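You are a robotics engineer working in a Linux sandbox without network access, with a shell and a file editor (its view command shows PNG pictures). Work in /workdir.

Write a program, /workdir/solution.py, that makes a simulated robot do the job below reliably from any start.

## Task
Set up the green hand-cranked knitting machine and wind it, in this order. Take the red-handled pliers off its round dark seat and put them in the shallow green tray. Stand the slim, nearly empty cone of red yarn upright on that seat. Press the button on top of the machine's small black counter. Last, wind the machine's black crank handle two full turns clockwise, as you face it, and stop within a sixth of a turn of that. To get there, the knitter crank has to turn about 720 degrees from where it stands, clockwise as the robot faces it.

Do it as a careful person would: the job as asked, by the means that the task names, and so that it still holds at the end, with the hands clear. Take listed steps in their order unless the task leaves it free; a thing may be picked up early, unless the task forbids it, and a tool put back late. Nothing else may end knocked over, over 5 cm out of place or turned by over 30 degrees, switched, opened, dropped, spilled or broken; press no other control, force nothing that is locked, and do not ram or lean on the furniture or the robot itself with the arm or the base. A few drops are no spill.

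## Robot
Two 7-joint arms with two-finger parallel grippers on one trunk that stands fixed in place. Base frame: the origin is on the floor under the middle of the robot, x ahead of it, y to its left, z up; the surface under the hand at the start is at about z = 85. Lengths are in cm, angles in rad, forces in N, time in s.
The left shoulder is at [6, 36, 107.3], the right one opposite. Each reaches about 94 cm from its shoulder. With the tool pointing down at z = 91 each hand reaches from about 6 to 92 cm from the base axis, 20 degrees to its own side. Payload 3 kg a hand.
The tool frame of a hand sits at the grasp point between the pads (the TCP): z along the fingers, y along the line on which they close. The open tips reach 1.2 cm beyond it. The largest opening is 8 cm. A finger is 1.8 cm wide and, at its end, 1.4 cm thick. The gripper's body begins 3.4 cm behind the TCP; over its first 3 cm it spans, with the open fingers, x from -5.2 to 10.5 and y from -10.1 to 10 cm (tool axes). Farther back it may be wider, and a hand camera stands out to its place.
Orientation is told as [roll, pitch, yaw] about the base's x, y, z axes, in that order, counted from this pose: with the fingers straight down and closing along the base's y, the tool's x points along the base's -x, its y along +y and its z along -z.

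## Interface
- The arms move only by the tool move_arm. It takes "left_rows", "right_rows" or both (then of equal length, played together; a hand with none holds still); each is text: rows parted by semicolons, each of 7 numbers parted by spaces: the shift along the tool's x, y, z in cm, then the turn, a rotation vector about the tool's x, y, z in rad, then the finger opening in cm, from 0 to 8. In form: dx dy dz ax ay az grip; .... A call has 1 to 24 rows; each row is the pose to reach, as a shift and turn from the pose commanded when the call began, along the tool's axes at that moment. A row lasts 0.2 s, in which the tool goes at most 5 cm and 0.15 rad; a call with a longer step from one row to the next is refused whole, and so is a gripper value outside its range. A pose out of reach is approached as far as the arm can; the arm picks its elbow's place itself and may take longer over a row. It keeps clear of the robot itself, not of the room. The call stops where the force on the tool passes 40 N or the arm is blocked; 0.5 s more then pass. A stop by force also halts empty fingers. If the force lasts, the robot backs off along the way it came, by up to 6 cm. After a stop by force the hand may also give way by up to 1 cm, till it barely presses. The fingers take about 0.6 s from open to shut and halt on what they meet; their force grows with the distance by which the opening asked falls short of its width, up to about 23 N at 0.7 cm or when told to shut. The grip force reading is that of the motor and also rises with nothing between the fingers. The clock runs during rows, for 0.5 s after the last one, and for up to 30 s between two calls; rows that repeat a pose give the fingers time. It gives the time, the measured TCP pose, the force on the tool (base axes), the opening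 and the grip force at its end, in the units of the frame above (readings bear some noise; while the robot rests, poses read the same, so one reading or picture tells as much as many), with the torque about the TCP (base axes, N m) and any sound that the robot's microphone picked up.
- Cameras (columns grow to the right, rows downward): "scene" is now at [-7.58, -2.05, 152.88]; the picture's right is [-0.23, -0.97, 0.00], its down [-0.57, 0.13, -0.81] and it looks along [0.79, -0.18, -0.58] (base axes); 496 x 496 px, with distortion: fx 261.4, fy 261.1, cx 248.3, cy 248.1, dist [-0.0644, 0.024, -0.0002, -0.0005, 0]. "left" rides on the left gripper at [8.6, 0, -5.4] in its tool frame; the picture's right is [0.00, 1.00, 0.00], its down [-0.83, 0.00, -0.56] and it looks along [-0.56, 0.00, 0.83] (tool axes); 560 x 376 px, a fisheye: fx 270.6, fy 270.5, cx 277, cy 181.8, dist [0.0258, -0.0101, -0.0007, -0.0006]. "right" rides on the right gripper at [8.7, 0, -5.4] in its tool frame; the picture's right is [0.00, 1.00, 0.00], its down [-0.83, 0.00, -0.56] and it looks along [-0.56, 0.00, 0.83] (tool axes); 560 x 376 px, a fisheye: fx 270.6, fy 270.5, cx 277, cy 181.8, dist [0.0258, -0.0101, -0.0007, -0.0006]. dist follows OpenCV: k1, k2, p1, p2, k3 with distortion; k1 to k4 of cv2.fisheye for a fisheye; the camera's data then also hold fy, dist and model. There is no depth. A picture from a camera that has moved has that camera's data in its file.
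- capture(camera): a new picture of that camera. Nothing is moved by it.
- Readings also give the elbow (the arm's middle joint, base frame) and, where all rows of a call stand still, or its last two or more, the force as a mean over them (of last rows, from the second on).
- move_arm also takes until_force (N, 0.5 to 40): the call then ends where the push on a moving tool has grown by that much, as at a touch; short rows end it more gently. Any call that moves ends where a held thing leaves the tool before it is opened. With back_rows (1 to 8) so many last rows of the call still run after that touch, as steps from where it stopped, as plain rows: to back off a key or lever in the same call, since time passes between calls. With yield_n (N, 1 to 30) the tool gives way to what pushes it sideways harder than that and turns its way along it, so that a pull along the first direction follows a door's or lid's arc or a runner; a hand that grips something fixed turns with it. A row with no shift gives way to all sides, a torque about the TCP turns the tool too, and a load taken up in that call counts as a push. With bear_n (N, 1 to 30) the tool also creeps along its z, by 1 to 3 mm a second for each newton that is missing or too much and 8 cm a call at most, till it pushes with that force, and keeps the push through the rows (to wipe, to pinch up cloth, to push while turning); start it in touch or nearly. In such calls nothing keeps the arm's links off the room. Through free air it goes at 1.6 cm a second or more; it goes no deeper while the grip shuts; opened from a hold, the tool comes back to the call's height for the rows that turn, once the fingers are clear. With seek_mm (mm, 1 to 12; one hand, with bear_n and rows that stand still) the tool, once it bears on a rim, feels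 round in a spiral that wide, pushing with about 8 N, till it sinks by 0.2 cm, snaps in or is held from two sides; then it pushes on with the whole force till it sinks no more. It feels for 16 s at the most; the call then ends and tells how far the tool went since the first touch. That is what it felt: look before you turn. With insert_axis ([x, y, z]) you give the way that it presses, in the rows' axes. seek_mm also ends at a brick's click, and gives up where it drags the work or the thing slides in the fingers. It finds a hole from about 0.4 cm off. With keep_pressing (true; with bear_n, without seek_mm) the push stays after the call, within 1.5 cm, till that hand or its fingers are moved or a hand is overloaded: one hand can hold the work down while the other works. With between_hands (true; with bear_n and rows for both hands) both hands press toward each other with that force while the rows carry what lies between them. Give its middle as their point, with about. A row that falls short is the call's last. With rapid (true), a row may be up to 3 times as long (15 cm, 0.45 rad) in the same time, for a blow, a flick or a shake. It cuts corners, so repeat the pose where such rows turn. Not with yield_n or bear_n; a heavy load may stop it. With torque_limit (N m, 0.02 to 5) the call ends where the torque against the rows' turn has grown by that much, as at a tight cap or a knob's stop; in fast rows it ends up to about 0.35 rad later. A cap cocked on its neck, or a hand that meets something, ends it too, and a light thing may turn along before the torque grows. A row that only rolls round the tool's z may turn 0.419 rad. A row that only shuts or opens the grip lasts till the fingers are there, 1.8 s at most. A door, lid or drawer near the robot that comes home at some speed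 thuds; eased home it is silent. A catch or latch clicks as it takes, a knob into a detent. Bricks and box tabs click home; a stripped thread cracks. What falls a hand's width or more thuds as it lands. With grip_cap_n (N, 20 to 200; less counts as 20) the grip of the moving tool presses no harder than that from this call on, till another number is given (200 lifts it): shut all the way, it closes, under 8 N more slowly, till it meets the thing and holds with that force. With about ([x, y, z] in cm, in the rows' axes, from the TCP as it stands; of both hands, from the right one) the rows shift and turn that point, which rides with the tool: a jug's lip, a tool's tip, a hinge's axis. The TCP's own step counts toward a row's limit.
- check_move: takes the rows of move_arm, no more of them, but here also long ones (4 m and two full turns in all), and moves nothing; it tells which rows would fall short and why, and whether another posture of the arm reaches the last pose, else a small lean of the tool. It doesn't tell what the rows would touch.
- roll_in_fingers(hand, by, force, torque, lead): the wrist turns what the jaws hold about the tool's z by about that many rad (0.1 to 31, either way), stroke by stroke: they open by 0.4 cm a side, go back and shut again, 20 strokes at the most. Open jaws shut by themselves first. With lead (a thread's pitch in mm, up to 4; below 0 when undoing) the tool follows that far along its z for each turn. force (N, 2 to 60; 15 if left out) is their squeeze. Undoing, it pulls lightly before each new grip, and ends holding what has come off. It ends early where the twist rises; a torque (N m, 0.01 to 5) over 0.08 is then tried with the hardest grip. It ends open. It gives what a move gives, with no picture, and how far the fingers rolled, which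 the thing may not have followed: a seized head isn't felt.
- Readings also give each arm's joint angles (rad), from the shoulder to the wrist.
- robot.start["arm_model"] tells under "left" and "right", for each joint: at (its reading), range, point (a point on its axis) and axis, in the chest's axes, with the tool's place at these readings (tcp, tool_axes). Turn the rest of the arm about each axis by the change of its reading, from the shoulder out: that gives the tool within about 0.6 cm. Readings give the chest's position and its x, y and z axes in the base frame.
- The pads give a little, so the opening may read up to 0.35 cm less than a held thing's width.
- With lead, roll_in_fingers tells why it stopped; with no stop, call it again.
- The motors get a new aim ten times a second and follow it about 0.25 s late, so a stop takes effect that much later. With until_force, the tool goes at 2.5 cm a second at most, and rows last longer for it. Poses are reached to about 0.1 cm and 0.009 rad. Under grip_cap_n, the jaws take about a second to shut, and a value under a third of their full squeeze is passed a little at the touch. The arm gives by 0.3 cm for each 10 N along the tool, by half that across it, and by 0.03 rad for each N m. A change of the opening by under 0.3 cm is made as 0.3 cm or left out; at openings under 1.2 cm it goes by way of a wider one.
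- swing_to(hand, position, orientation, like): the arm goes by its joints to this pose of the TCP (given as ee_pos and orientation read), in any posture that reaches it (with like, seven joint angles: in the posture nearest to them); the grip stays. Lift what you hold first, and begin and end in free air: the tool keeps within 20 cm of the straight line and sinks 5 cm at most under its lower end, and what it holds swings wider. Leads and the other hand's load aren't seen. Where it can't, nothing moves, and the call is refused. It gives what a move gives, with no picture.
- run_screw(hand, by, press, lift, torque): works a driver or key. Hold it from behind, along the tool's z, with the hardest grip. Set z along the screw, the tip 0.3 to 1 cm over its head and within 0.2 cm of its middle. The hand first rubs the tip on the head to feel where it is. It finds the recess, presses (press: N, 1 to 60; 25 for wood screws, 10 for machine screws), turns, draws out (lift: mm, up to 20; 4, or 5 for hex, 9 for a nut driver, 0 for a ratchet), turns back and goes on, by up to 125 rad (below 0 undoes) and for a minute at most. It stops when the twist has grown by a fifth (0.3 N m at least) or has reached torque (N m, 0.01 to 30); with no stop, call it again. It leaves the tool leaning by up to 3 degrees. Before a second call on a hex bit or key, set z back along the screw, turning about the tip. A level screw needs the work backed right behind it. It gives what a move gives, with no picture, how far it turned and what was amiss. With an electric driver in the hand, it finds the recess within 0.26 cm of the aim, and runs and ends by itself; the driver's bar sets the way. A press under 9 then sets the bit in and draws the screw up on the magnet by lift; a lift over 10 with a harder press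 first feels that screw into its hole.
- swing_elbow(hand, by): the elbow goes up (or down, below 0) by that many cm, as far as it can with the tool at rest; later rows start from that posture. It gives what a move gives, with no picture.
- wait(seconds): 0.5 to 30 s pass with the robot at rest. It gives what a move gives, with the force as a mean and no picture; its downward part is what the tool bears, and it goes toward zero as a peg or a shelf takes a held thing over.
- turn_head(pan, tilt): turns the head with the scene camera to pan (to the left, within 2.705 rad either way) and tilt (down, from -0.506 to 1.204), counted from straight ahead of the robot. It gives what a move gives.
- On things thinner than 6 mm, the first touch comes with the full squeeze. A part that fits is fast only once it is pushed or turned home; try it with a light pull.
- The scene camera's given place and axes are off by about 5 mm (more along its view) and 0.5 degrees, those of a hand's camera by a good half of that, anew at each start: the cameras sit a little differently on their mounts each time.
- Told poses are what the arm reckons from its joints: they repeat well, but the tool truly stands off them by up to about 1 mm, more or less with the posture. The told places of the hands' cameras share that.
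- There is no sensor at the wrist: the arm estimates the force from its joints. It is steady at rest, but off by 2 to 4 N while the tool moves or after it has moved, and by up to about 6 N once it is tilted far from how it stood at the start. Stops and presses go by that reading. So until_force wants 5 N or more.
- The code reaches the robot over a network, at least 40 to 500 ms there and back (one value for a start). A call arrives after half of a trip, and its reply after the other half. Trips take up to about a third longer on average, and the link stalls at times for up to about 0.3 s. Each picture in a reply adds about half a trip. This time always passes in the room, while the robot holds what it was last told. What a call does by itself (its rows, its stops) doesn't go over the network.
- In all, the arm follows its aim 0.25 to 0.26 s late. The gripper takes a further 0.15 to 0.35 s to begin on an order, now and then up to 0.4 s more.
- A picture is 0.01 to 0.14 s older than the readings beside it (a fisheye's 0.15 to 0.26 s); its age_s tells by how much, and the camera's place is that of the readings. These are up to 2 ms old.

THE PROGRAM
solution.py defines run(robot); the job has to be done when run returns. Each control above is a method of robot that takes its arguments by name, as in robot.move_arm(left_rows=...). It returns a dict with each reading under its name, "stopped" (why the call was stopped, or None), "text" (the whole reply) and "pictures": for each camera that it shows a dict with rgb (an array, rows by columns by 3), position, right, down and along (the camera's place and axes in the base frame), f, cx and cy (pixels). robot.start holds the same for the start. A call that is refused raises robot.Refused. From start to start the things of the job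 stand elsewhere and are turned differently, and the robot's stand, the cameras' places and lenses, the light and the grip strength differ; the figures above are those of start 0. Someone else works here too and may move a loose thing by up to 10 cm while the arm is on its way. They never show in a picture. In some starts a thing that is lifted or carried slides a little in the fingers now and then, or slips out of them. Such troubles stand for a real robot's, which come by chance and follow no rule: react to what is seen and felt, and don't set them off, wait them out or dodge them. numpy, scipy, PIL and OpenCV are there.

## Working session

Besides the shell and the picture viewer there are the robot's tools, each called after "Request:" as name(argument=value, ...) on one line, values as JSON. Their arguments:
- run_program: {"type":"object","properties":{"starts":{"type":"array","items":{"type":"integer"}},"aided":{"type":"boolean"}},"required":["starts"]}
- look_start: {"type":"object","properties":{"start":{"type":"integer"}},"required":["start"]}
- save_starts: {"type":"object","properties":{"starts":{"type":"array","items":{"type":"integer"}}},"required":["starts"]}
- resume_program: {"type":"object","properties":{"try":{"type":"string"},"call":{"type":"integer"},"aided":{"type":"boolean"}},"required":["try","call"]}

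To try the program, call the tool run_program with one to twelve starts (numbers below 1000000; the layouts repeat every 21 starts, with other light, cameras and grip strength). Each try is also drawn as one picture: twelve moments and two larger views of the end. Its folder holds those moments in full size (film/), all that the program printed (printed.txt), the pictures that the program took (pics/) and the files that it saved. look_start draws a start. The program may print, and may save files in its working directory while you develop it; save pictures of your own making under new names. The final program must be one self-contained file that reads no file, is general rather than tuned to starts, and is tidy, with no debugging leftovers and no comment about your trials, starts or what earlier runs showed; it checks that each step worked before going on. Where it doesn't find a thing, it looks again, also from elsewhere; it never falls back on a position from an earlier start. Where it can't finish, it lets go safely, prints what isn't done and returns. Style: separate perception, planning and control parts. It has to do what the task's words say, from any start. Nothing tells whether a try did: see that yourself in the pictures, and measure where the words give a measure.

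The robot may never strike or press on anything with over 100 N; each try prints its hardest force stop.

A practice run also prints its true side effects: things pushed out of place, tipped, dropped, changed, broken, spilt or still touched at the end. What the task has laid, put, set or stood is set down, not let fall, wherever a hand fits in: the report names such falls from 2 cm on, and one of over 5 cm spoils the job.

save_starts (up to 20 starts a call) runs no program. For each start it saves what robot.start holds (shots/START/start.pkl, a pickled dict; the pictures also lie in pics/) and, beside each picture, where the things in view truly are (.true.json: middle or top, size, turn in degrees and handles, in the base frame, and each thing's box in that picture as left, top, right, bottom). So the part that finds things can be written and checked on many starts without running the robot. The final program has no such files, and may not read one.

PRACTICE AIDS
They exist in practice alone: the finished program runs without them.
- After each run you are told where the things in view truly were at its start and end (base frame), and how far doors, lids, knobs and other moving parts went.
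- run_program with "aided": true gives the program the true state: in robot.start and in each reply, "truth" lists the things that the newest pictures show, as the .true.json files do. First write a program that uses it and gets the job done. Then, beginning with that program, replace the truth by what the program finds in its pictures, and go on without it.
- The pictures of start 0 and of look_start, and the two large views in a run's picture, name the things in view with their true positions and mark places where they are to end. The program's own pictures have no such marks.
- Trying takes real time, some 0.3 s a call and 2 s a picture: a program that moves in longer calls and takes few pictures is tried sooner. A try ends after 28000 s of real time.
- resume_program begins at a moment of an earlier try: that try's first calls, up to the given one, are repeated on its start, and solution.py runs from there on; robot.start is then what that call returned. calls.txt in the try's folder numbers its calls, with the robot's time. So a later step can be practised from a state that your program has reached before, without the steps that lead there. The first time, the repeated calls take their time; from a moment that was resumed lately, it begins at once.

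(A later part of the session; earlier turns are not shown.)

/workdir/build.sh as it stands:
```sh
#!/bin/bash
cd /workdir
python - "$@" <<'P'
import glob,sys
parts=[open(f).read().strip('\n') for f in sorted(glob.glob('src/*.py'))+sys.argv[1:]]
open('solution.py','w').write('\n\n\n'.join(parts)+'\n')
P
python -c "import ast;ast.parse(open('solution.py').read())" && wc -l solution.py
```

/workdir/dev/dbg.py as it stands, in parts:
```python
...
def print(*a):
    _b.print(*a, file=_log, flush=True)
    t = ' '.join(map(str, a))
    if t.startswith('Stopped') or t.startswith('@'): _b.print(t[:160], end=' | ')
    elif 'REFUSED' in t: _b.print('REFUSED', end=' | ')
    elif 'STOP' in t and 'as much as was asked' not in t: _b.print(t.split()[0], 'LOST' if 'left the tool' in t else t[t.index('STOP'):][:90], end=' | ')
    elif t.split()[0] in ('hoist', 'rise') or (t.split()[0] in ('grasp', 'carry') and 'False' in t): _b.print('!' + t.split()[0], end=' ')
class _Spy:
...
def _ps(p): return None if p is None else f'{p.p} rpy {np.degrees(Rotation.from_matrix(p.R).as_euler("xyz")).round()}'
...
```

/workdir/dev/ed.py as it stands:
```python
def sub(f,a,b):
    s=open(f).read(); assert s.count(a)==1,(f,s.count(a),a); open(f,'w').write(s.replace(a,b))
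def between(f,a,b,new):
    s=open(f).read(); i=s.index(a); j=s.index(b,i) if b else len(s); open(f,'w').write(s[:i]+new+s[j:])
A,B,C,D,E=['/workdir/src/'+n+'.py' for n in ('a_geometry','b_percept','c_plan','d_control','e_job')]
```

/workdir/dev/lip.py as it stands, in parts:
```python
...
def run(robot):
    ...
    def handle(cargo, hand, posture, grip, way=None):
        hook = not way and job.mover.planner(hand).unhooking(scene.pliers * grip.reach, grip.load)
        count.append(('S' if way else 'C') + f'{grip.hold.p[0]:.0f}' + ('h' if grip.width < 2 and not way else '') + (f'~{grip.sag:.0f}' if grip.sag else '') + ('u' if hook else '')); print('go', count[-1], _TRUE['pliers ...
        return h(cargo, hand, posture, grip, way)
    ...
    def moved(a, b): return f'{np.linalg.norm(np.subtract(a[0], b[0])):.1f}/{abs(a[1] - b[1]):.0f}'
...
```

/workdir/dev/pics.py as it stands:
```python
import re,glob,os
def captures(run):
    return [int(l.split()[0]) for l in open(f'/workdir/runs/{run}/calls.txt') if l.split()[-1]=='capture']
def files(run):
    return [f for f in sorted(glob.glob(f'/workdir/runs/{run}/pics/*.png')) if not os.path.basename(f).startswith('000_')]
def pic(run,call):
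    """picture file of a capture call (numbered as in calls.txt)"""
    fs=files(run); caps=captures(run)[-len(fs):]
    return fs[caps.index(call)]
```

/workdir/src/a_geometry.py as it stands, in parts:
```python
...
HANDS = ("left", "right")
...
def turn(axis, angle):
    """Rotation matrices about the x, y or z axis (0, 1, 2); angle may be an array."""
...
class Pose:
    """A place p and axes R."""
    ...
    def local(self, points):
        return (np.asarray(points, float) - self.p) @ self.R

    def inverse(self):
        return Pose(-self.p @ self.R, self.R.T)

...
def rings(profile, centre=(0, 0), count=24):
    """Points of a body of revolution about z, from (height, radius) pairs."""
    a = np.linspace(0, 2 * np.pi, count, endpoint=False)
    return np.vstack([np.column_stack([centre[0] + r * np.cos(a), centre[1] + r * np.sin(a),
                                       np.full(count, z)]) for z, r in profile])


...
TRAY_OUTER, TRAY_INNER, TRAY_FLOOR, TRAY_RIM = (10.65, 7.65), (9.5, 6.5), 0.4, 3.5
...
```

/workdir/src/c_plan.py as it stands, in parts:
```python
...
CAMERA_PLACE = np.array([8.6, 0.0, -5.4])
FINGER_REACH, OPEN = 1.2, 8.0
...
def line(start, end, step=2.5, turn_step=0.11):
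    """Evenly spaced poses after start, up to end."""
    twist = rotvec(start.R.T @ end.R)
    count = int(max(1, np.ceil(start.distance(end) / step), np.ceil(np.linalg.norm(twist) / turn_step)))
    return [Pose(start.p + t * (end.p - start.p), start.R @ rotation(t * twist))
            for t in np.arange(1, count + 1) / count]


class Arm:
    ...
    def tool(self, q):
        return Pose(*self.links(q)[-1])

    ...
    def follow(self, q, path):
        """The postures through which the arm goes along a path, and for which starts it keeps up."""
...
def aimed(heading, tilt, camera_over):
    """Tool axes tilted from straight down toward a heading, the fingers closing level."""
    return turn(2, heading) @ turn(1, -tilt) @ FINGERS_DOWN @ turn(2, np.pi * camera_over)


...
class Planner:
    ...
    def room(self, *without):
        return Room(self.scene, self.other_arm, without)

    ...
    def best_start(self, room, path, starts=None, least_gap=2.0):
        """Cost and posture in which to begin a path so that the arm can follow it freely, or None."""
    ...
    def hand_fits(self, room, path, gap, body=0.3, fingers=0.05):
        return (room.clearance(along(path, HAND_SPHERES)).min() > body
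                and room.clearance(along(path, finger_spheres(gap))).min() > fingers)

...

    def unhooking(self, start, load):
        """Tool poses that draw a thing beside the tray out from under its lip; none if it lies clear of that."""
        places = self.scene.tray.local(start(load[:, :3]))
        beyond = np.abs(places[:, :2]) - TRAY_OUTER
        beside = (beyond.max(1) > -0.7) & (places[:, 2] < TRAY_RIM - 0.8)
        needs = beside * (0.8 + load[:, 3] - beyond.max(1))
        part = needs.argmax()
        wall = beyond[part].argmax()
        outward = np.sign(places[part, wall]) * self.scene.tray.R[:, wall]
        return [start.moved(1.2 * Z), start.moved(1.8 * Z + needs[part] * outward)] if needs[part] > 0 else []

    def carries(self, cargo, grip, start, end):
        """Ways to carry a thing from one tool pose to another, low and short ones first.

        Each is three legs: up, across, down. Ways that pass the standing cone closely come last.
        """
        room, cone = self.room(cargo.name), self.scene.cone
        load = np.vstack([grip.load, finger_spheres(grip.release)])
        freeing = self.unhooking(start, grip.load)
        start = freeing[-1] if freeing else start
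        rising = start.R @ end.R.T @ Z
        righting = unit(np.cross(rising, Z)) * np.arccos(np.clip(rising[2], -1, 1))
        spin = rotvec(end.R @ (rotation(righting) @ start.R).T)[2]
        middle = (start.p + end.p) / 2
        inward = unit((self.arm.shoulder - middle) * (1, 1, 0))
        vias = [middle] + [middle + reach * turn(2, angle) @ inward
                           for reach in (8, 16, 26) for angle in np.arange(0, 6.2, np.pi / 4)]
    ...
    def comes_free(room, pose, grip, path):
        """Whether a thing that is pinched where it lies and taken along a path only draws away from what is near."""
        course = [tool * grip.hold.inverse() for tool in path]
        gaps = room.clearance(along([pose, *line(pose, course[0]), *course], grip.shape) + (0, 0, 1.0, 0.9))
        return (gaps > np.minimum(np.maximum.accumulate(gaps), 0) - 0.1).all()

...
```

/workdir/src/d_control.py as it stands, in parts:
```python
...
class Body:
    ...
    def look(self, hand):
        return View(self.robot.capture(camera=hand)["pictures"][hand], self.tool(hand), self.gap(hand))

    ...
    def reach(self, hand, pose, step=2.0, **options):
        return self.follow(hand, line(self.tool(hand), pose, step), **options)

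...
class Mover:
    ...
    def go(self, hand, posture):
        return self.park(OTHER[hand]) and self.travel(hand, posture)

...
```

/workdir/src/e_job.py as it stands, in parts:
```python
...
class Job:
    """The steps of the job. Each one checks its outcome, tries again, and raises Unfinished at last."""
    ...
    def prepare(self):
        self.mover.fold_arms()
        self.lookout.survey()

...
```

```bash
cd /workdir && cat > dev/part.sh <<'E'
awk -v a="#$2" -v b="#$3" '$1==a{p=1} p{print} $1==b{exit}' runs/$1/log.txt | grep -v "^let_go\|^search" | sed 's/ t=[0-9.]*//; s/ q=.*d=/ d=/; s/stopped in row/row/; s/the force on the tool changed.*/touch/; s/; the commanded.*//; s/array([^)]*)//; s/move_arm/m/; s/^ *//' | cut -c1-170
E
bash dev/part.sh 050_start4 56 100
```

```text
#56 m r n=2 p=[45.77, 8.28, 86.61] o=[0.0, 0.0, 0.485] F=[1.4, -0.9, -1.8] gap=6.18/0.0
#57 m r n=6 p=[45.79, 8.19, 98.68] o=[0.0, 0.0, 0.485] F=[1.3, -0.3, -0.8] gap=6.18/0.1
#58 m r n=2 p=[45.78, 8.18, 98.63] o=[0.0, 0.0, 0.485] F=[1.1, -0.3, -0.9] gap=7.98/0.1
#59 capture right
true pliers [45.4, 7.2, 85.8] 29.0 1
true passed sample tray [34.3, -7.6, 86.7] 52.0 0
spot pliers False [45.43  8.23 85.8 ] rpy [ 0.  0. 29.] spread 0.00
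#60 swing_to r n=1 p=[33.91, -7.67, 105.52] o=[0.004, 0.519, 0.792] F=[1.4, 1.1, -0.1] gap=7.98/0.1 d=0.02
#61 capture right
spot tray True [34.25 -7.38 85.  ] rpy [ 0.  0. 51.] 
#62 swing_to r n=1 p=[44.96, 7.64, 106.29] o=[0.0, 0.524, 0.839] F=[-0.4, -1.0, -0.3] gap=7.98/0.0 d=0.07
#63 capture right
spot pliers True [45.23  8.07 85.8 ] rpy [ 0.  0. 28.] spread 0.00
@n58 at [18.  0.  1.] end t1 tray 0.2/0
best_plan  0 -> ('right', , ['grip [0.2 0.  0.6] op 8.0 w 4.9']) (1.5s)
go C0u ([45.4, 7.2, 85.8], 29.0, 1) [45.23  8.07 85.8 ] rpy [ 0.  0. 28.]
#64 swing_to r n=1 p=[46.4, 8.14, 101.72] o=[-0.053, 0.26, 0.651] F=[1.4, -0.4, -0.3] gap=7.98/0.1 d=0.03
#65 swing_to r n=1 p=[45.38, 8.15, 98.39] o=[-0.003, 0.0, 0.498] F=[2.2, -0.1, 0.3] gap=7.98/0.0 d=0.04
#66 m r n=1 p=[45.39, 8.15, 98.4] o=[0.004, -0.003, 0.489] F=[1.3, -0.2, 0.2] gap=7.98/0.1
#67 capture right
spot pliers True [45.33  8.17 85.8 ] rpy [ 0.  0. 28.] spread 0.01
#68 m r n=5 p=[45.55, 8.29, 90.38] o=[0.002, 0.0, 0.497] F=[2.4, -0.2, 0.2] gap=7.98/0.0
#69 capture right
spot pliers True [45.41  8.31 85.8 ] rpy [ 0.  0. 29.] spread 0.00
#70 m r n=11 p=[45.58, 8.43, 86.4] o=[-0.005, 0.005, 0.508] F=[1.2, 0.0, -0.7] gap=7.98/0.1
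#71 m r n=11 p=[45.59, 8.42, 86.41] o=[-0.005, 0.005, 0.506] F=[1.1, -0.1, -0.5] gap=4.82/18.4
#72 m r n=2 p=[45.59, 8.42, 86.41] o=[-0.005, 0.005, 0.506] F=[0.9, 0.0, -0.4] gap=4.79/40.7
grasp right pliers  -> True (0.2s)
#73 m r n=5 p=[46.29, 9.17, 91.58] o=[-0.005, 0.004, 0.506] F=[2.0, -0.5, -2.9] gap=4.78/40.9
#74 m r n=11 p=[35.26, -7.44, 91.65] o=[0.0, 0.0, 0.428] F=[2.4, 0.3, -2.9] gap=4.78/40.6
#75 capture right
true pliers [35.0, -8.4, 91.0] 25.0 2
true passed sample tray [22.0, -22.8, 84.1] 62.0 50
tray_unmoved  -> False (0.0s)
land_pliers right   -> False (0.0s)
#76 m r n=5 p=[35.27, -7.45, 101.96] o=[-0.001, 0.002, 0.428] F=[1.2, -0.1, -2.2] gap=4.78/40.5
rise right 10.349999999999994 -> None (0.0s)
#77 capture right
true pliers [35.0, -8.4, 101.3] 25.0 2
true passed sample tray [18.8, -16.4, 80.1] 90.0 44
spot tray False None 
#78 m r n=4 p=[35.31, -7.48, 109.97] o=[0.0, 0.002, 0.428] F=[1.6, 0.9, -2.5] gap=4.78/40.5
rise right 8.040000000000006 -> None (0.0s)
#79 capture right
true pliers [35.0, -8.5, 109.3] 25.0 2
true passed sample tray [18.7, -16.4, 80.1] 90.0 43
spot tray False None 
#80 turn_head r n=1 p=[35.3, -7.48, 109.96] o=[0.002, -0.002, 0.428] F=[1.5, 0.2, -2.0] gap=4.78/40.5
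#81 capture scene
true passed sample tray [18.7, -16.4, 80.0] 90.0 43
spot tray True [ 14.66 -15.19  85.  ] rpy [ 0.  0. 90.] 
hoist right pliers   -> False (0.0s)
carry right pliers  -> False (0.6s)
#82 m r n=23 p=[35.26, -7.51, 87.25] o=[0.002, -0.002, 0.428] F=[1.7, 0.0, -1.6] gap=4.78/40.6
#83 m r n=23 p=[35.3, -7.52, 86.45] o=[0.002, -0.002, 0.428] F=[2.0, -0.6, -2.2] gap=4.78/40.3 STOP row 12 (right hand): touch
#84 m r n=15 p=[35.31, -7.52, 86.44] o=[0.002, -0.002, 0.428] F=[1.3, -0.1, -2.6] gap=4.78/40.4 STOP row 3 (right hand): touch
#85 m r n=2 p=[35.32, -7.52, 86.45] o=[0.002, -0.002, 0.428] F=[1.3, 0.1, -0.5] gap=6.38/0.0
#86 m r n=6 p=[35.26, -7.54, 98.47] o=[0.002, -0.003, 0.427] F=[2.8, 0.1, 0.0] gap=6.38/0.1
#87 m r n=2 p=[35.28, -7.51, 98.43] o=[0.0, -0.001, 0.427] F=[2.7, 0.1, -0.2] gap=7.98/0.1
#88 capture right
true pliers [35.0, -8.5, 85.8] 25.0 1
true passed sample tray [19.6, -16.1, 74.9] 87.0 15
spot pliers False [35.  -7.5 85.8] rpy [ 0.  0. 25.] spread 0.00
#89 swing_to r n=1 p=[45.79, -32.67, 112.94] o=[0.019, 0.0, -0.077] F=[1.4, 0.7, -0.2] gap=7.98/0.0 d=0.01
#90 swing_to r n=1 p=[33.71, -52.97, 127.05] o=[0.005, 0.0, -0.55] F=[2.4, -0.6, 0.3] gap=7.98/0.2 d=0.02
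#91 swing_to l n=1 p=[45.86, 16.37, 113.07] o=[0.086, 0.181, 0.234] F=[-0.2, 0.1, 0.7] gap=8.0/0.0 d=0.02
REFUSED swing_to it found no way there; nothing moved [13.877806692143338, -15.106471796589185, 105.48247142383931] [0.06690099134794769, 0.11987133826384033, 1.224602639
#92 m l n=3 p=[45.87, 16.39, 119.14] o=[0.084, 0.18, 0.234] F=[-0.8, 0.9, -2.5] gap=8.0/0.1
rise left 6 -> None (0.0s)
REFUSED swing_to it found no way there; nothing moved [13.877806692143338, -15.106471796589185, 105.48247142383931] [0.06690099134794766, 0.11987133826384033, 1.224602639
#93 m l n=3 p=[45.81, 16.53, 125.1] o=[0.084, 0.18, 0.236] F=[0.6, 0.1, -0.7] gap=8.0/0.1
rise left 6 -> None (0.0s)
REFUSED swing_to it found no way there; nothing moved [13.877806692143338, -15.106471796589185, 105.48247142383931] [0.06690099134794766, 0.11987133826384033, 1.224602639
#94 m l n=3 p=[45.88, 16.5, 131.14] o=[0.084, 0.18, 0.236] F=[-0.4, 0.5, -0.1] gap=8.0/0.1
rise left 6 -> None (0.0s)
#95 swing_to l n=1 p=[38.46, -2.87, 112.52] o=[-0.08, 0.548, 0.194] F=[-0.5, 0.7, -1.6] gap=8.0/0.0 d=0.06
#96 swing_to l n=1 p=[20.47, -12.5, 104.35] o=[-0.002, 0.92, 0.435] F=[-0.1, -1.1, -1.8] gap=8.0/0.1 d=0.00
#97 capture left
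true passed sample tray [19.6, -16.1, 74.9] 88.0 14
spot tray True [ 13.05 -15.28  85.  ] rpy [  0.   0. 180.] 
#98 swing_to l n=1 p=[46.51, 18.86, 106.83] o=[-0.016, 0.353, 0.445] F=[0.3, -1.5, -0.3] gap=8.0/0.1 d=0.04
#99 swing_to l n=1 p=[33.74, 53.02, 126.99] o=[0.0, 0.0, 0.55] F=[0.7, 1.0, 0.1] gap=8.0/0.1 d=0.02
#100 swing_to r n=1 p=[43.02, -30.39, 117.67] o=[-0.154, 0.253, 0.065] F=[1.4, 1.0, -0.8] gap=7.98/0.0 d=0.02
```

```bash
cd /workdir && bash dev/part.sh 050_start2 50 92
```

```text
#50 m l n=2 p=[52.32, 49.0, 98.53] o=[0.001, -0.005, -1.735] F=[1.8, -1.9, -1.7] gap=8.0/0.1
#51 capture left
true pliers [53.1, 48.8, 85.8] 81.0 1
true passed sample tray [49.1, 65.4, 86.7] -10.0 0
spot pliers False [51.99 48.51 85.8 ] rpy [ 0.  0. 81.] spread 0.01
#52 swing_to l n=1 p=[48.84, 64.67, 105.48] o=[-0.003, 0.522, 0.59] F=[1.8, -1.4, -3.6] gap=8.0/0.1 d=0.08
#53 capture left
spot tray True [49.39 65.25 85.  ] rpy [  0.   0. -10.] 
#54 swing_to l n=1 p=[51.18, 48.41, 106.27] o=[-0.004, 0.52, 0.267] F=[2.6, -0.7, -0.2] gap=8.0/0.0 d=0.04
#55 capture left
spot pliers True [52.56 48.72 85.8 ] rpy [ 0.  0. 81.] spread 0.01
@n50 at [  6. -16.   1.] tip t1 tray 0.1/0
best_plan  0 -> ('left', , ['grip [0.2 0.  0.6] op 8.0 w 4.9']) (1.8s)
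go C0u ([53.1, 48.8, 85.8], 81.0, 1) [52.56 48.72 85.8 ] rpy [ 0.  0. 81.]
#56 swing_to l n=1 p=[52.63, 49.01, 98.39] o=[-0.002, 0.0, 1.421] F=[3.2, 0.6, -0.4] gap=8.0/0.0 d=0.16
#57 m l n=1 p=[52.58, 48.81, 98.37] o=[-0.002, 0.0, 1.421] F=[2.3, 0.2, -0.7] gap=8.0/0.0
#58 capture left
spot pliers True [52.6  48.99 85.8 ] rpy [ 0.  0. 81.] spread 0.01
#59 m l n=4 p=[52.57, 49.14, 90.41] o=[0.0, 0.002, 1.412] F=[2.2, -1.9, -0.5] gap=8.0/0.0
#60 capture left
spot pliers True [52.59 48.97 85.8 ] rpy [ 0.  0. 81.] spread 0.02
#61 m l n=12 p=[52.64, 49.19, 86.47] o=[0.002, 0.001, 1.419] F=[1.2, -0.8, 0.1] gap=8.0/0.1
#62 m l n=11 p=[52.62, 49.19, 86.46] o=[0.002, 0.001, 1.419] F=[1.1, -0.3, -0.4] gap=4.86/20.2
#63 m l n=2 p=[52.62, 49.19, 86.46] o=[0.002, 0.002, 1.421] F=[1.2, -0.2, -0.3] gap=4.83/42.4
grasp left pliers  -> True (0.2s)
#64 m l n=5 p=[52.38, 47.7, 91.57] o=[0.002, 0.002, 1.421] F=[1.2, -0.8, -2.6] gap=4.83/42.1
#65 m l n=13 p=[49.91, 65.89, 91.59] o=[0.01, 0.002, 0.313] F=[-3.8, -7.2, -1.5] gap=4.83/43.0
#66 capture left
true pliers [49.8, 65.1, 90.8] 17.0 2
true passed sample tray [52.1, 76.9, 88.8] -9.0 15
tray_unmoved  -> False (0.0s)
land_pliers left   -> False (0.0s)
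#67 m l n=5 p=[50.07, 66.05, 102.02] o=[0.007, -0.004, 0.305] F=[0.7, -0.9, -3.3] gap=4.83/42.5
rise left 10.409999999999997 -> None (0.0s)
#68 capture left
true pliers [49.9, 65.2, 101.1] 17.0 18
true passed sample tray [51.9, 76.9, 86.7] -9.0 0
spot tray True [52.25 76.88 85.  ] rpy [ 0.  0. -8.] 
hoist left pliers   -> False (0.0s)
carry left pliers  -> False (0.3s)
#69 m l n=15 p=[50.06, 66.08, 89.73] o=[0.005, 0.004, 0.297] F=[1.8, -1.0, 0.8] gap=4.8/42.1 STOP row 14 (left hand): touch
#70 m l n=24 p=[50.06, 66.04, 89.71] o=[0.012, -0.001, 0.298] F=[1.1, -0.9, 0.2] gap=4.8/42.3 STOP row 5 (left hand): touch
#71 m l n=2 p=[50.06, 66.06, 89.73] o=[0.006, 0.002, 0.297] F=[1.6, -0.8, 1.0] gap=6.3/0.0
#72 m l n=6 p=[49.99, 65.98, 101.73] o=[0.004, 0.001, 0.299] F=[1.2, -1.0, 0.4] gap=6.3/0.0
#73 m l n=2 p=[49.99, 65.98, 101.74] o=[0.004, 0.002, 0.297] F=[1.1, -1.1, 0.5] gap=8.0/0.0
#74 capture left
true pliers [50.9, 65.5, 85.8] 8.0 1
true passed sample tray [52.1, 77.7, 86.7] -7.0 0
spot pliers False [50.97 66.05 85.8 ] rpy [0. 0. 8.] spread 0.01
#75 swing_to l n=1 p=[48.25, 73.32, 104.76] o=[0.002, 0.269, 0.723] F=[2.0, 0.0, -2.7] gap=8.0/0.1 d=0.01
#76 capture left
spot tray True [52.34 77.53 85.  ] rpy [ 0.  0. -7.] 
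#77 swing_to l n=1 p=[50.31, 65.59, 106.33] o=[0.0, 0.519, 0.59] F=[2.0, -0.7, 0.5] gap=8.0/0.0 d=0.00
#78 capture left
spot pliers True [51.17 66.1  85.8 ] rpy [0. 0. 8.] spread 0.01
best_plan  1 -> ('left', , ['grip [-3.06 -2.01  0.65] op 2.7 w 1.4']) (1.0s)
best_plan  1 -> None (6.0s)
go C-3h~6 ([50.9, 65.5, 85.8], 8.0, 1) [51.17 66.1  85.8 ] rpy [0. 0. 8.]
#79 swing_to l n=1 p=[50.32, 64.75, 101.72] o=[-0.101, 0.19, 0.332] F=[2.1, -0.6, -1.5] gap=8.0/0.1 d=0.04
#80 swing_to l n=1 p=[47.73, 63.63, 98.44] o=[0.003, -0.103, 0.132] F=[2.9, -1.5, 1.2] gap=8.0/0.1 d=0.10
#81 m l n=1 p=[47.85, 63.64, 98.42] o=[0.002, -0.101, 0.133] F=[2.4, -1.9, 0.6] gap=8.0/0.0
#82 capture left
spot pliers True [50.97 66.04 85.8 ] rpy [0. 0. 7.] spread 0.01
#83 m l n=4 p=[47.97, 63.57, 90.42] o=[-0.007, -0.11, 0.134] F=[1.3, -1.5, -0.3] gap=8.0/0.0
#84 capture left
true pliers [44.7, 61.7, 85.8] -17.0 1
true passed sample tray [52.1, 77.7, 86.7] -8.0 0
spot pliers False [46.53 63.8  85.8 ] rpy [  0.   0. -25.] spread 0.49
grasp left pliers  -> False (0.6s)
#85 m l n=6 p=[47.3, 63.47, 102.37] o=[-0.007, -0.11, 0.134] F=[1.0, -0.3, -1.1] gap=8.0/0.1
#86 capture left
true pliers [43.8, 61.3, 85.8] -21.0 1
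spot pliers True [45.12 62.74 85.75] rpy [ 30.   3. -29.] spread 0.42
#87 swing_to l n=1 p=[48.32, 74.02, 104.71] o=[0.003, 0.272, 0.735] F=[2.6, -1.8, -1.1] gap=8.0/0.0 d=0.01
#88 capture left
spot tray True [52.3  77.48 85.  ] rpy [ 0.  0. -8.] 
best_plan  2 -> ('left', , ['grip [-0.36  2.89 -0.3 ] op 4.7 w 1.5']) (3.9s)
go C-0h~8u ([43.8, 61.3, 85.8], -21.0, 1) [45.12 62.74 85.75] rpy [ 30.   3. -29.]
#89 swing_to l n=1 p=[34.94, 62.03, 122.7] o=[0.004, 0.269, 0.733] F=[1.4, -1.1, 0.4] gap=8.0/0.1 d=0.03
#90 swing_to l n=1 p=[35.07, 60.78, 100.41] o=[0.419, 0.689, 1.484] F=[1.2, -1.4, -3.9] gap=8.0/0.0 d=0.03
#91 swing_to l n=1 p=[30.68, 60.62, 98.31] o=[0.78, 0.01, 2.126] F=[2.0, -1.5, -1.9] gap=8.0/0.0 d=0.00
#92 swing_to l n=1 p=[32.53, 54.14, 116.69] o=[-0.003, -0.264, 2.632] F=[-0.6, -1.9, -0.3] gap=8.0/0.0 d=0.05
```

```bash
cd /workdir && cat dev/show.py; python dev/show.py 050_start4 63 67 69 75 77 88
```

```text
import sys; sys.path.insert(0,'/workdir/dev')
from pics import pic
import cv2, numpy as np
run=sys.argv[1]; ims=[cv2.resize(cv2.imread(pic(run,int(c))),(700,470)) for c in sys.argv[2:]]
if len(ims)%2 and len(ims)>1: ims.append(ims[0]*0)
cv2.imwrite('/tmp/show.png', ims[0] if len(ims)==1 else np.vstack([np.hstack(ims[i:i+2]) for i in range(0,len(ims),2)]))
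```

View /tmp/show.png

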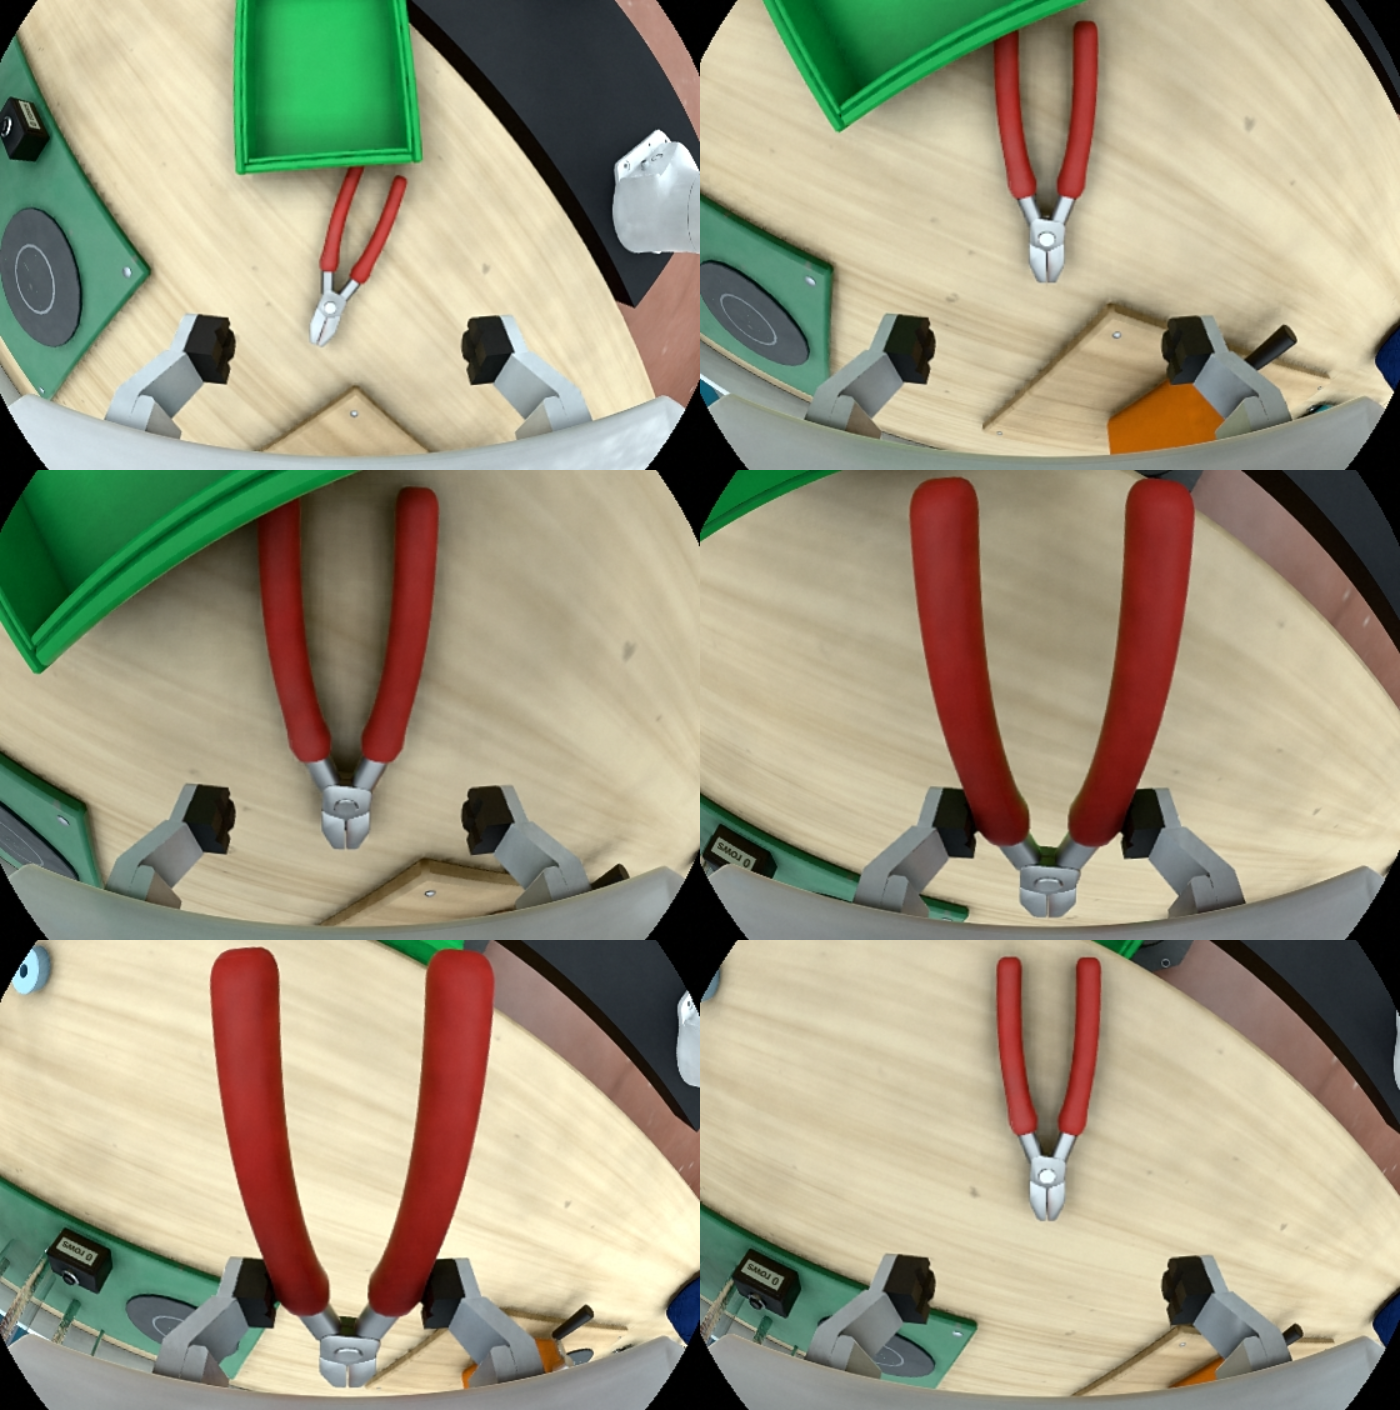

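```bash
cd /workdir && cat > dev/side.py <<'E'
def run(robot):
    job = Job(_Spy(robot)); body, scene = job.body, job.scene
    job.prepare(); print('@tray', _ps(scene.tray))
    n = 0
    for hand in HANDS:
      for k in range(4):
        for off in (6, -6):
            planner = job.mover.planner(hand); room = planner.room()
            hd = scene.tray.yaw + k * np.pi / 2; half = TRAY_OUTER[k % 2]; side = TRAY_OUTER[1 - k % 2] * np.sign(off)
            eye = scene.tray.p + turn(2, hd) @ (-half - 16, side, 4.0)
            axes = aimed(hd, 1.15, False)
            pose = Pose(eye - axes @ CAMERA_PLACE, axes)
            path = [pose.moved(10 * Z), *line(pose.moved(10 * Z), pose)]
            if n < 2 and planner.hand_fits(room, path, OPEN, 0.8, 0.8) and (s := planner.best_start(room, path, least_gap=1.0)):
                job.mover.go(hand, s[1]); body.follow(hand, path, until_force=7); body.look(hand); print('@pic', body.robot.n)
                body.reach(hand, pose.moved(turn(2, hd) @ (8, 0, 0)), 1.0, until_force=7); body.look(hand); print('@pic', body.robot.n)
                body.reach(hand, body.tool(hand).moved(10 * Z)); n += 1
E
./build.sh dev/dbg.py dev/side.py
```

```text
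2275 solution.py
```

Request:
run_program(starts=[12], aided=true)

```text
start 12: the program ran to its end; ended at 57 s after 31 calls; force stops 0; side effects: none; picture: runs/051_start12/film.png
truly, at the start (base frame, cm): pliers middle [80.7, -0.1, 87.9], turned 165.0 degrees; passed sample tray top [41.0, 35.4, 85.4], turned 41.0 degrees; nearly empty cone middle [57.3, -8.8, 93.7], turned 146.0 degrees; knitter supply seat top [81.0, 0.0, 87.1], turned -90.0 degrees; knitter zero button middle [69.0, -13.5, 91.6], slid to -0.0 (shut 0.0, open 0.4); knitter crank middle [62.8, -27.0, 99.0], turned to 0.0 degrees (shut 0.0, open 360.0); knitter cam ring middle [82.0, -27.1, 110.3], turned to 0.0 degrees (shut 0.0, open 360.0); hand winder platter middle [68.0, 50.5, 98.7], turned to 0.0 degrees (shut 0.0, open 360.0); passed sample tray middle [41.0, 35.4, 86.7], turned 41.0 degrees; hand winder crank middle [56.7, 50.5, 90.2], turned to 0.0 degrees (shut 0.0, open 360.0); wax ring middle [39.0, -1.3, 85.8], turned 90.0 degrees
truly, at the end (base frame, cm): pliers middle [80.7, -0.1, 87.9], turned 165.0 degrees; passed sample tray top [41.0, 35.4, 85.4], turned 41.0 degrees; nearly empty cone middle [57.3, -8.8, 93.7], turned 146.0 degrees; knitter supply seat top [81.0, 0.0, 87.1], turned -90.0 degrees; knitter zero button middle [69.0, -13.5, 91.6], slid to -0.0 (shut 0.0, open 0.4); knitter crank middle [62.8, -27.0, 99.0], turned to 0.0 degrees (shut 0.0, open 360.0); hand winder crank middle [56.7, 50.5, 90.2], turned to 0.0 degrees (shut 0.0, open 360.0); hand winder platter middle [68.0, 50.5, 98.7], turned to 0.0 degrees (shut 0.0, open 360.0); passed sample tray middle [41.0, 35.4, 86.7], turned 41.0 degrees
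truly, parts that move: knitter zero button slides from 0 (shut) to 4 (open) mm: -0 at the start, -0 to -0 on the way, -0 at the end; knitter crank turns from 0 (shut) to 360 (open) degrees: 0 at the start, 0 to 0 on the way, 0 at the end; knitter cam ring turns from 0 (shut) to 360 (open) degrees: 0 at the start, 0 to 0 on the way, 0 at the end; hand winder platter turns from 0 (shut) to 360 (open) degrees: 0 at the start, 0 to 0 on the way, 0 at the end; hand winder crank turns from 0 (shut) to 360 (open) degrees: 0 at the start, 0 to 0 on the way, 0 at the end; guides drawer slides from 0 (shut) to 360 (open) mm: 0 at the start, 0 to 0 on the way, 0 at the end
@tray [41.   35.88 85.  ] rpy [ 0.  0. 41.] | @pic 21 | @pic 23 | @pic 28 | @pic 30 |
```

```bash
cd /workdir && python dev/show.py 051_start12 21 23 28 30
```

```text
(no output)
```

View /tmp/show.png

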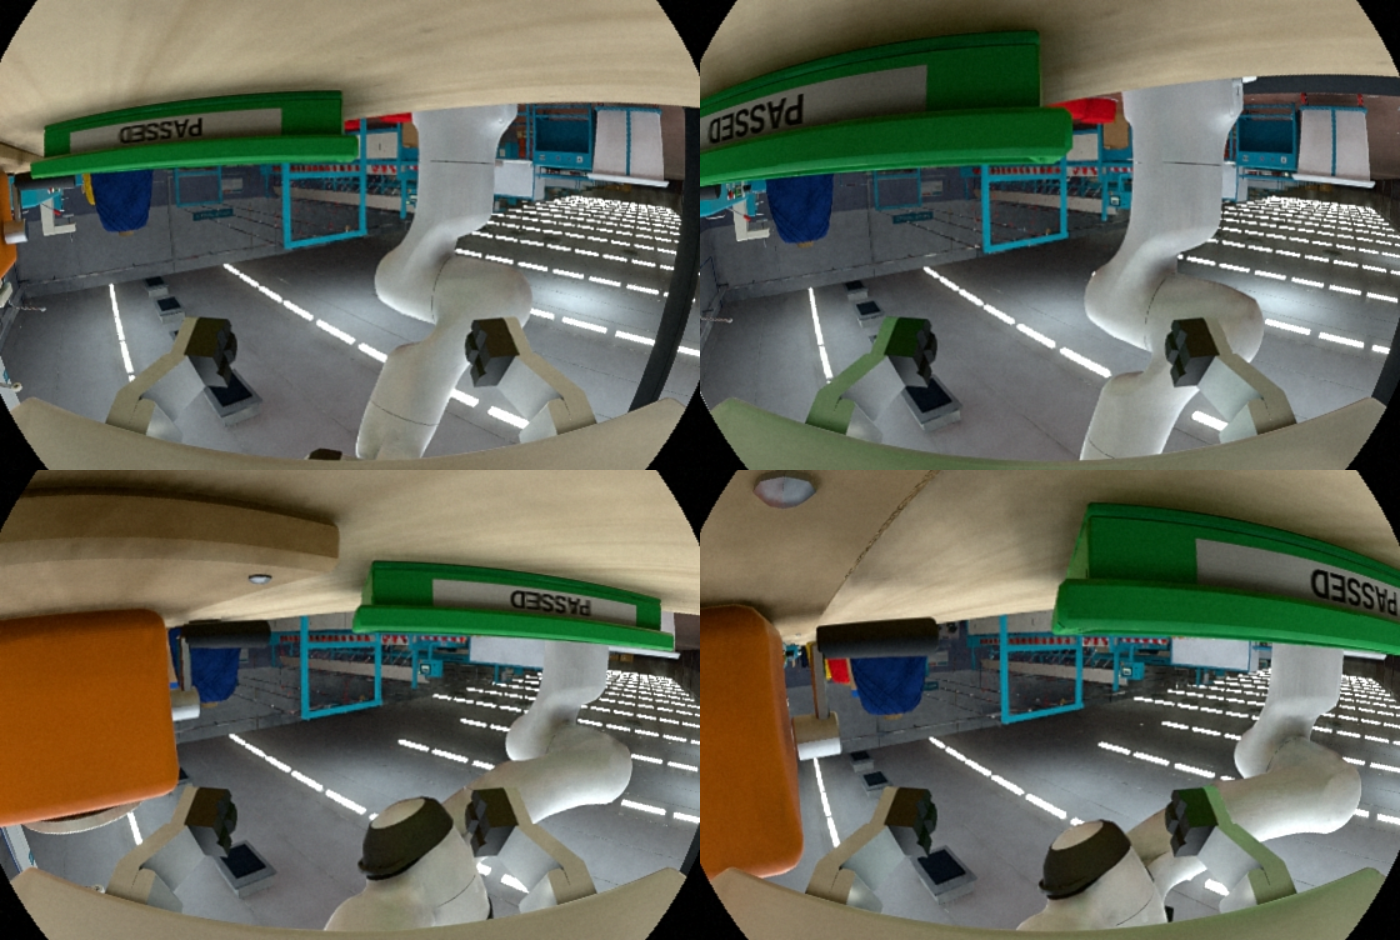

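```bash
cd /workdir && cat > /tmp/e.py <<'E'
exec(open('dev/ed.py').read())
between(C,"    def unhooking(self","    def carries(self",'''    def hooked(self, tool, load):
        """Whether a thing lies beside the tray, so near that it may catch the lip if it is lifted straight."""
        places = self.scene.tray.local(tool(load[:, :3]))
        beyond = (np.abs(places[:, :2]) - TRAY_OUTER).max(1)
        return beyond.min() > -1.2 and ((beyond < load[:, 3] + 1.2) & (places[:, 2] < TRAY_RIM - 0.3)).any()

    def unhooking(self, room, start, grip):
        """The shortest free path that draws a hooked thing away from the tray, barely off the bench."""
        load, lying = grip.load, start * grip.hold.inverse()
        if self.hooked(start, load):
            for twist, shift in itertools.product((0, 0.4, -0.4), rings([(0.4, r) for r in (1, 1.7, 2.4, 3.2, 4)])):
                end = Pose(start.p + shift, turn(2, twist) @ start.R)
                if not self.hooked(end, load):
                    path = [*line(start, end, 0.5, 0.05), end]
                    if self.comes_free(room, lying, grip, path) and self.hand_fits(room, path, grip.width, 0.1, -0.2):
                        return path
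        return []

''')
sub(C,"self.unhooking(start, grip.load)","self.unhooking(room, start, grip)")
sub('dev/lip.py',"job.mover.planner(hand).unhooking(scene.pliers * grip.reach, grip.load)","job.mover.planner(hand).unhooking(job.mover.planner(hand).room('pliers'), scene.pliers * grip.reach, grip)")
sub('dev/lip.py',"('u' if hook else '')","('u' if hook else 'HOOKED' if job.mover.planner(hand).hooked(scene.pliers * grip.reach, grip.load) else '')")
E
python /tmp/e.py; bash dev/part.sh 050_start12 55 72; bash dev/part.sh 050_start12 96 104;  ./build.sh dev/dbg.py dev/lip.py
```

```text
#55 m r n=2 p=[48.26, 23.15, 98.68] o=[-0.002, -0.098, -0.41] F=[0.6, 0.6, -0.2] gap=7.99/0.1
#56 capture right
true pliers [49.1, 23.7, 85.8] 156.0 1
true passed sample tray [40.8, 35.8, 86.7] 40.0 0
spot pliers False [49.09 22.85 85.8 ] rpy [  0.   0. 157.] spread 0.00
#57 swing_to r n=1 p=[60.49, -25.48, 119.37] o=[0.014, 0.011, -0.492] F=[0.1, 0.6, -0.3] gap=7.99/0.0 d=0.05
#58 swing_to r n=1 p=[33.73, -53.01, 127.01] o=[0.0, 0.002, -0.544] F=[-0.5, 1.2, -0.8] gap=7.99/0.0 d=0.02
#59 swing_to l n=1 p=[40.39, 35.78, 105.49] o=[0.001, 0.516, -0.005] F=[0.1, -0.6, 0.5] gap=7.99/0.1 d=0.04
#60 capture left
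spot tray True [40.77 36.11 85.  ] rpy [ 0.  0. 40.] 
#61 swing_to l n=1 p=[48.34, 23.18, 106.31] o=[0.002, 0.524, -0.291] F=[-0.1, -1.1, 0.0] gap=7.99/0.1 d=0.02
#62 capture left
spot pliers True [49.13 23.04 86.63] rpy [  4.  -9. 158.] spread 0.00
@n55 at [ -2. -15.   1.] tip t1 tray 0.3/1
best_plan  0 -> ('left', , ['grip [0.2 0.  0.1] op 8.0 w 4.9']) (2.2s)
go C0~4 ([49.1, 23.7, 85.8], 156.0, 1) [49.13 23.04 86.63] rpy [  4.  -9. 158.]
#63 swing_to l n=1 p=[49.91, 22.68, 98.52] o=[-0.003, 0.164, -0.393] F=[-0.4, -1.1, 0.2] gap=7.99/0.0 d=0.01
#64 m l n=1 p=[49.83, 22.75, 98.64] o=[0.005, 0.168, -0.391] F=[-0.6, -1.1, 0.0] gap=7.99/0.0
#65 capture left
spot pliers True [49.15 23.07 86.63] rpy [  4.  -9. 157.] spread 0.00
#66 m l n=5 p=[49.3, 22.99, 90.63] o=[-0.004, 0.167, -0.393] F=[0.0, -1.1, -0.4] gap=7.99/0.2
#67 capture left
spot pliers True [49.62 22.88 86.63] rpy [  4.  -9. 157.] spread 0.00
#68 m l n=12 p=[49.48, 22.98, 86.61] o=[0.0, 0.161, -0.41] F=[0.4, -0.5, 0.7] gap=7.99/0.1
#69 m l n=11 p=[49.47, 22.95, 86.61] o=[0.0, 0.161, -0.41] F=[0.5, -0.3, 0.6] gap=5.02/13.5
#70 m l n=2 p=[49.47, 22.94, 86.61] o=[0.0, 0.161, -0.41] F=[0.5, -0.4, 0.5] gap=5.0/22.6
grasp left pliers  -> True (0.2s)
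#71 m l n=7 p=[49.45, 22.96, 96.51] o=[-0.002, 0.161, -0.41] F=[0.4, -0.8, -1.5] gap=4.99/22.0
#72 m l n=9 p=[39.78, 36.37, 95.81] o=[0.009, -0.002, 0.227] F=[0.6, -0.2, -1.8] gap=4.99/22.4
#96 m l n=2 p=[46.42, 22.88, 98.52] o=[0.012, 0.107, 1.326] F=[0.3, -0.4, -0.1] gap=7.96/0.1
#97 capture left
true pliers [45.4, 22.2, 85.8] -104.0 1
true passed sample tray [39.3, 35.9, 86.7] 41.0 0
spot pliers False [45.94 22.16 85.8 ] rpy [   0.    0. -104.] spread 0.00
#98 swing_to l n=1 p=[39.94, 36.07, 105.49] o=[-0.004, 0.518, 0.004] F=[0.4, -1.3, 0.7] gap=7.96/0.1 d=0.00
#99 capture left
spot tray True [39.31 36.3  85.  ] rpy [ 0.  0. 41.] 
#100 swing_to l n=1 p=[45.22, 22.38, 106.29] o=[-0.002, 0.522, -0.335] F=[0.4, -0.1, 0.8] gap=7.96/0.1 d=0.05
#101 capture left
spot pliers True [46.14 22.34 86.68] rpy [   2.   -5. -104.] spread 0.00
@n96 at [ -5. -15.   1.] end t1 tray 0.2/0
best_plan  0 -> ('left', , ['grip [0.2 0.  0.1] op 8.0 w 4.9']) (2.2s)
go C0~4u ([45.4, 22.2, 85.8], -104.0, 1) [46.14 22.34 86.68] rpy [   2.   -5. -104.]
#102 swing_to l n=1 p=[46.21, 22.65, 98.69] o=[-0.002, 0.086, 1.318] F=[0.4, -1.5, 0.7] gap=7.96/0.1 d=0.00
#103 m l n=1 p=[46.27, 22.63, 98.74] o=[0.005, 0.094, 1.316] F=[0.4, -1.4, 0.7] gap=7.96/0.0
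#104 capture left
2307 solution.py
```

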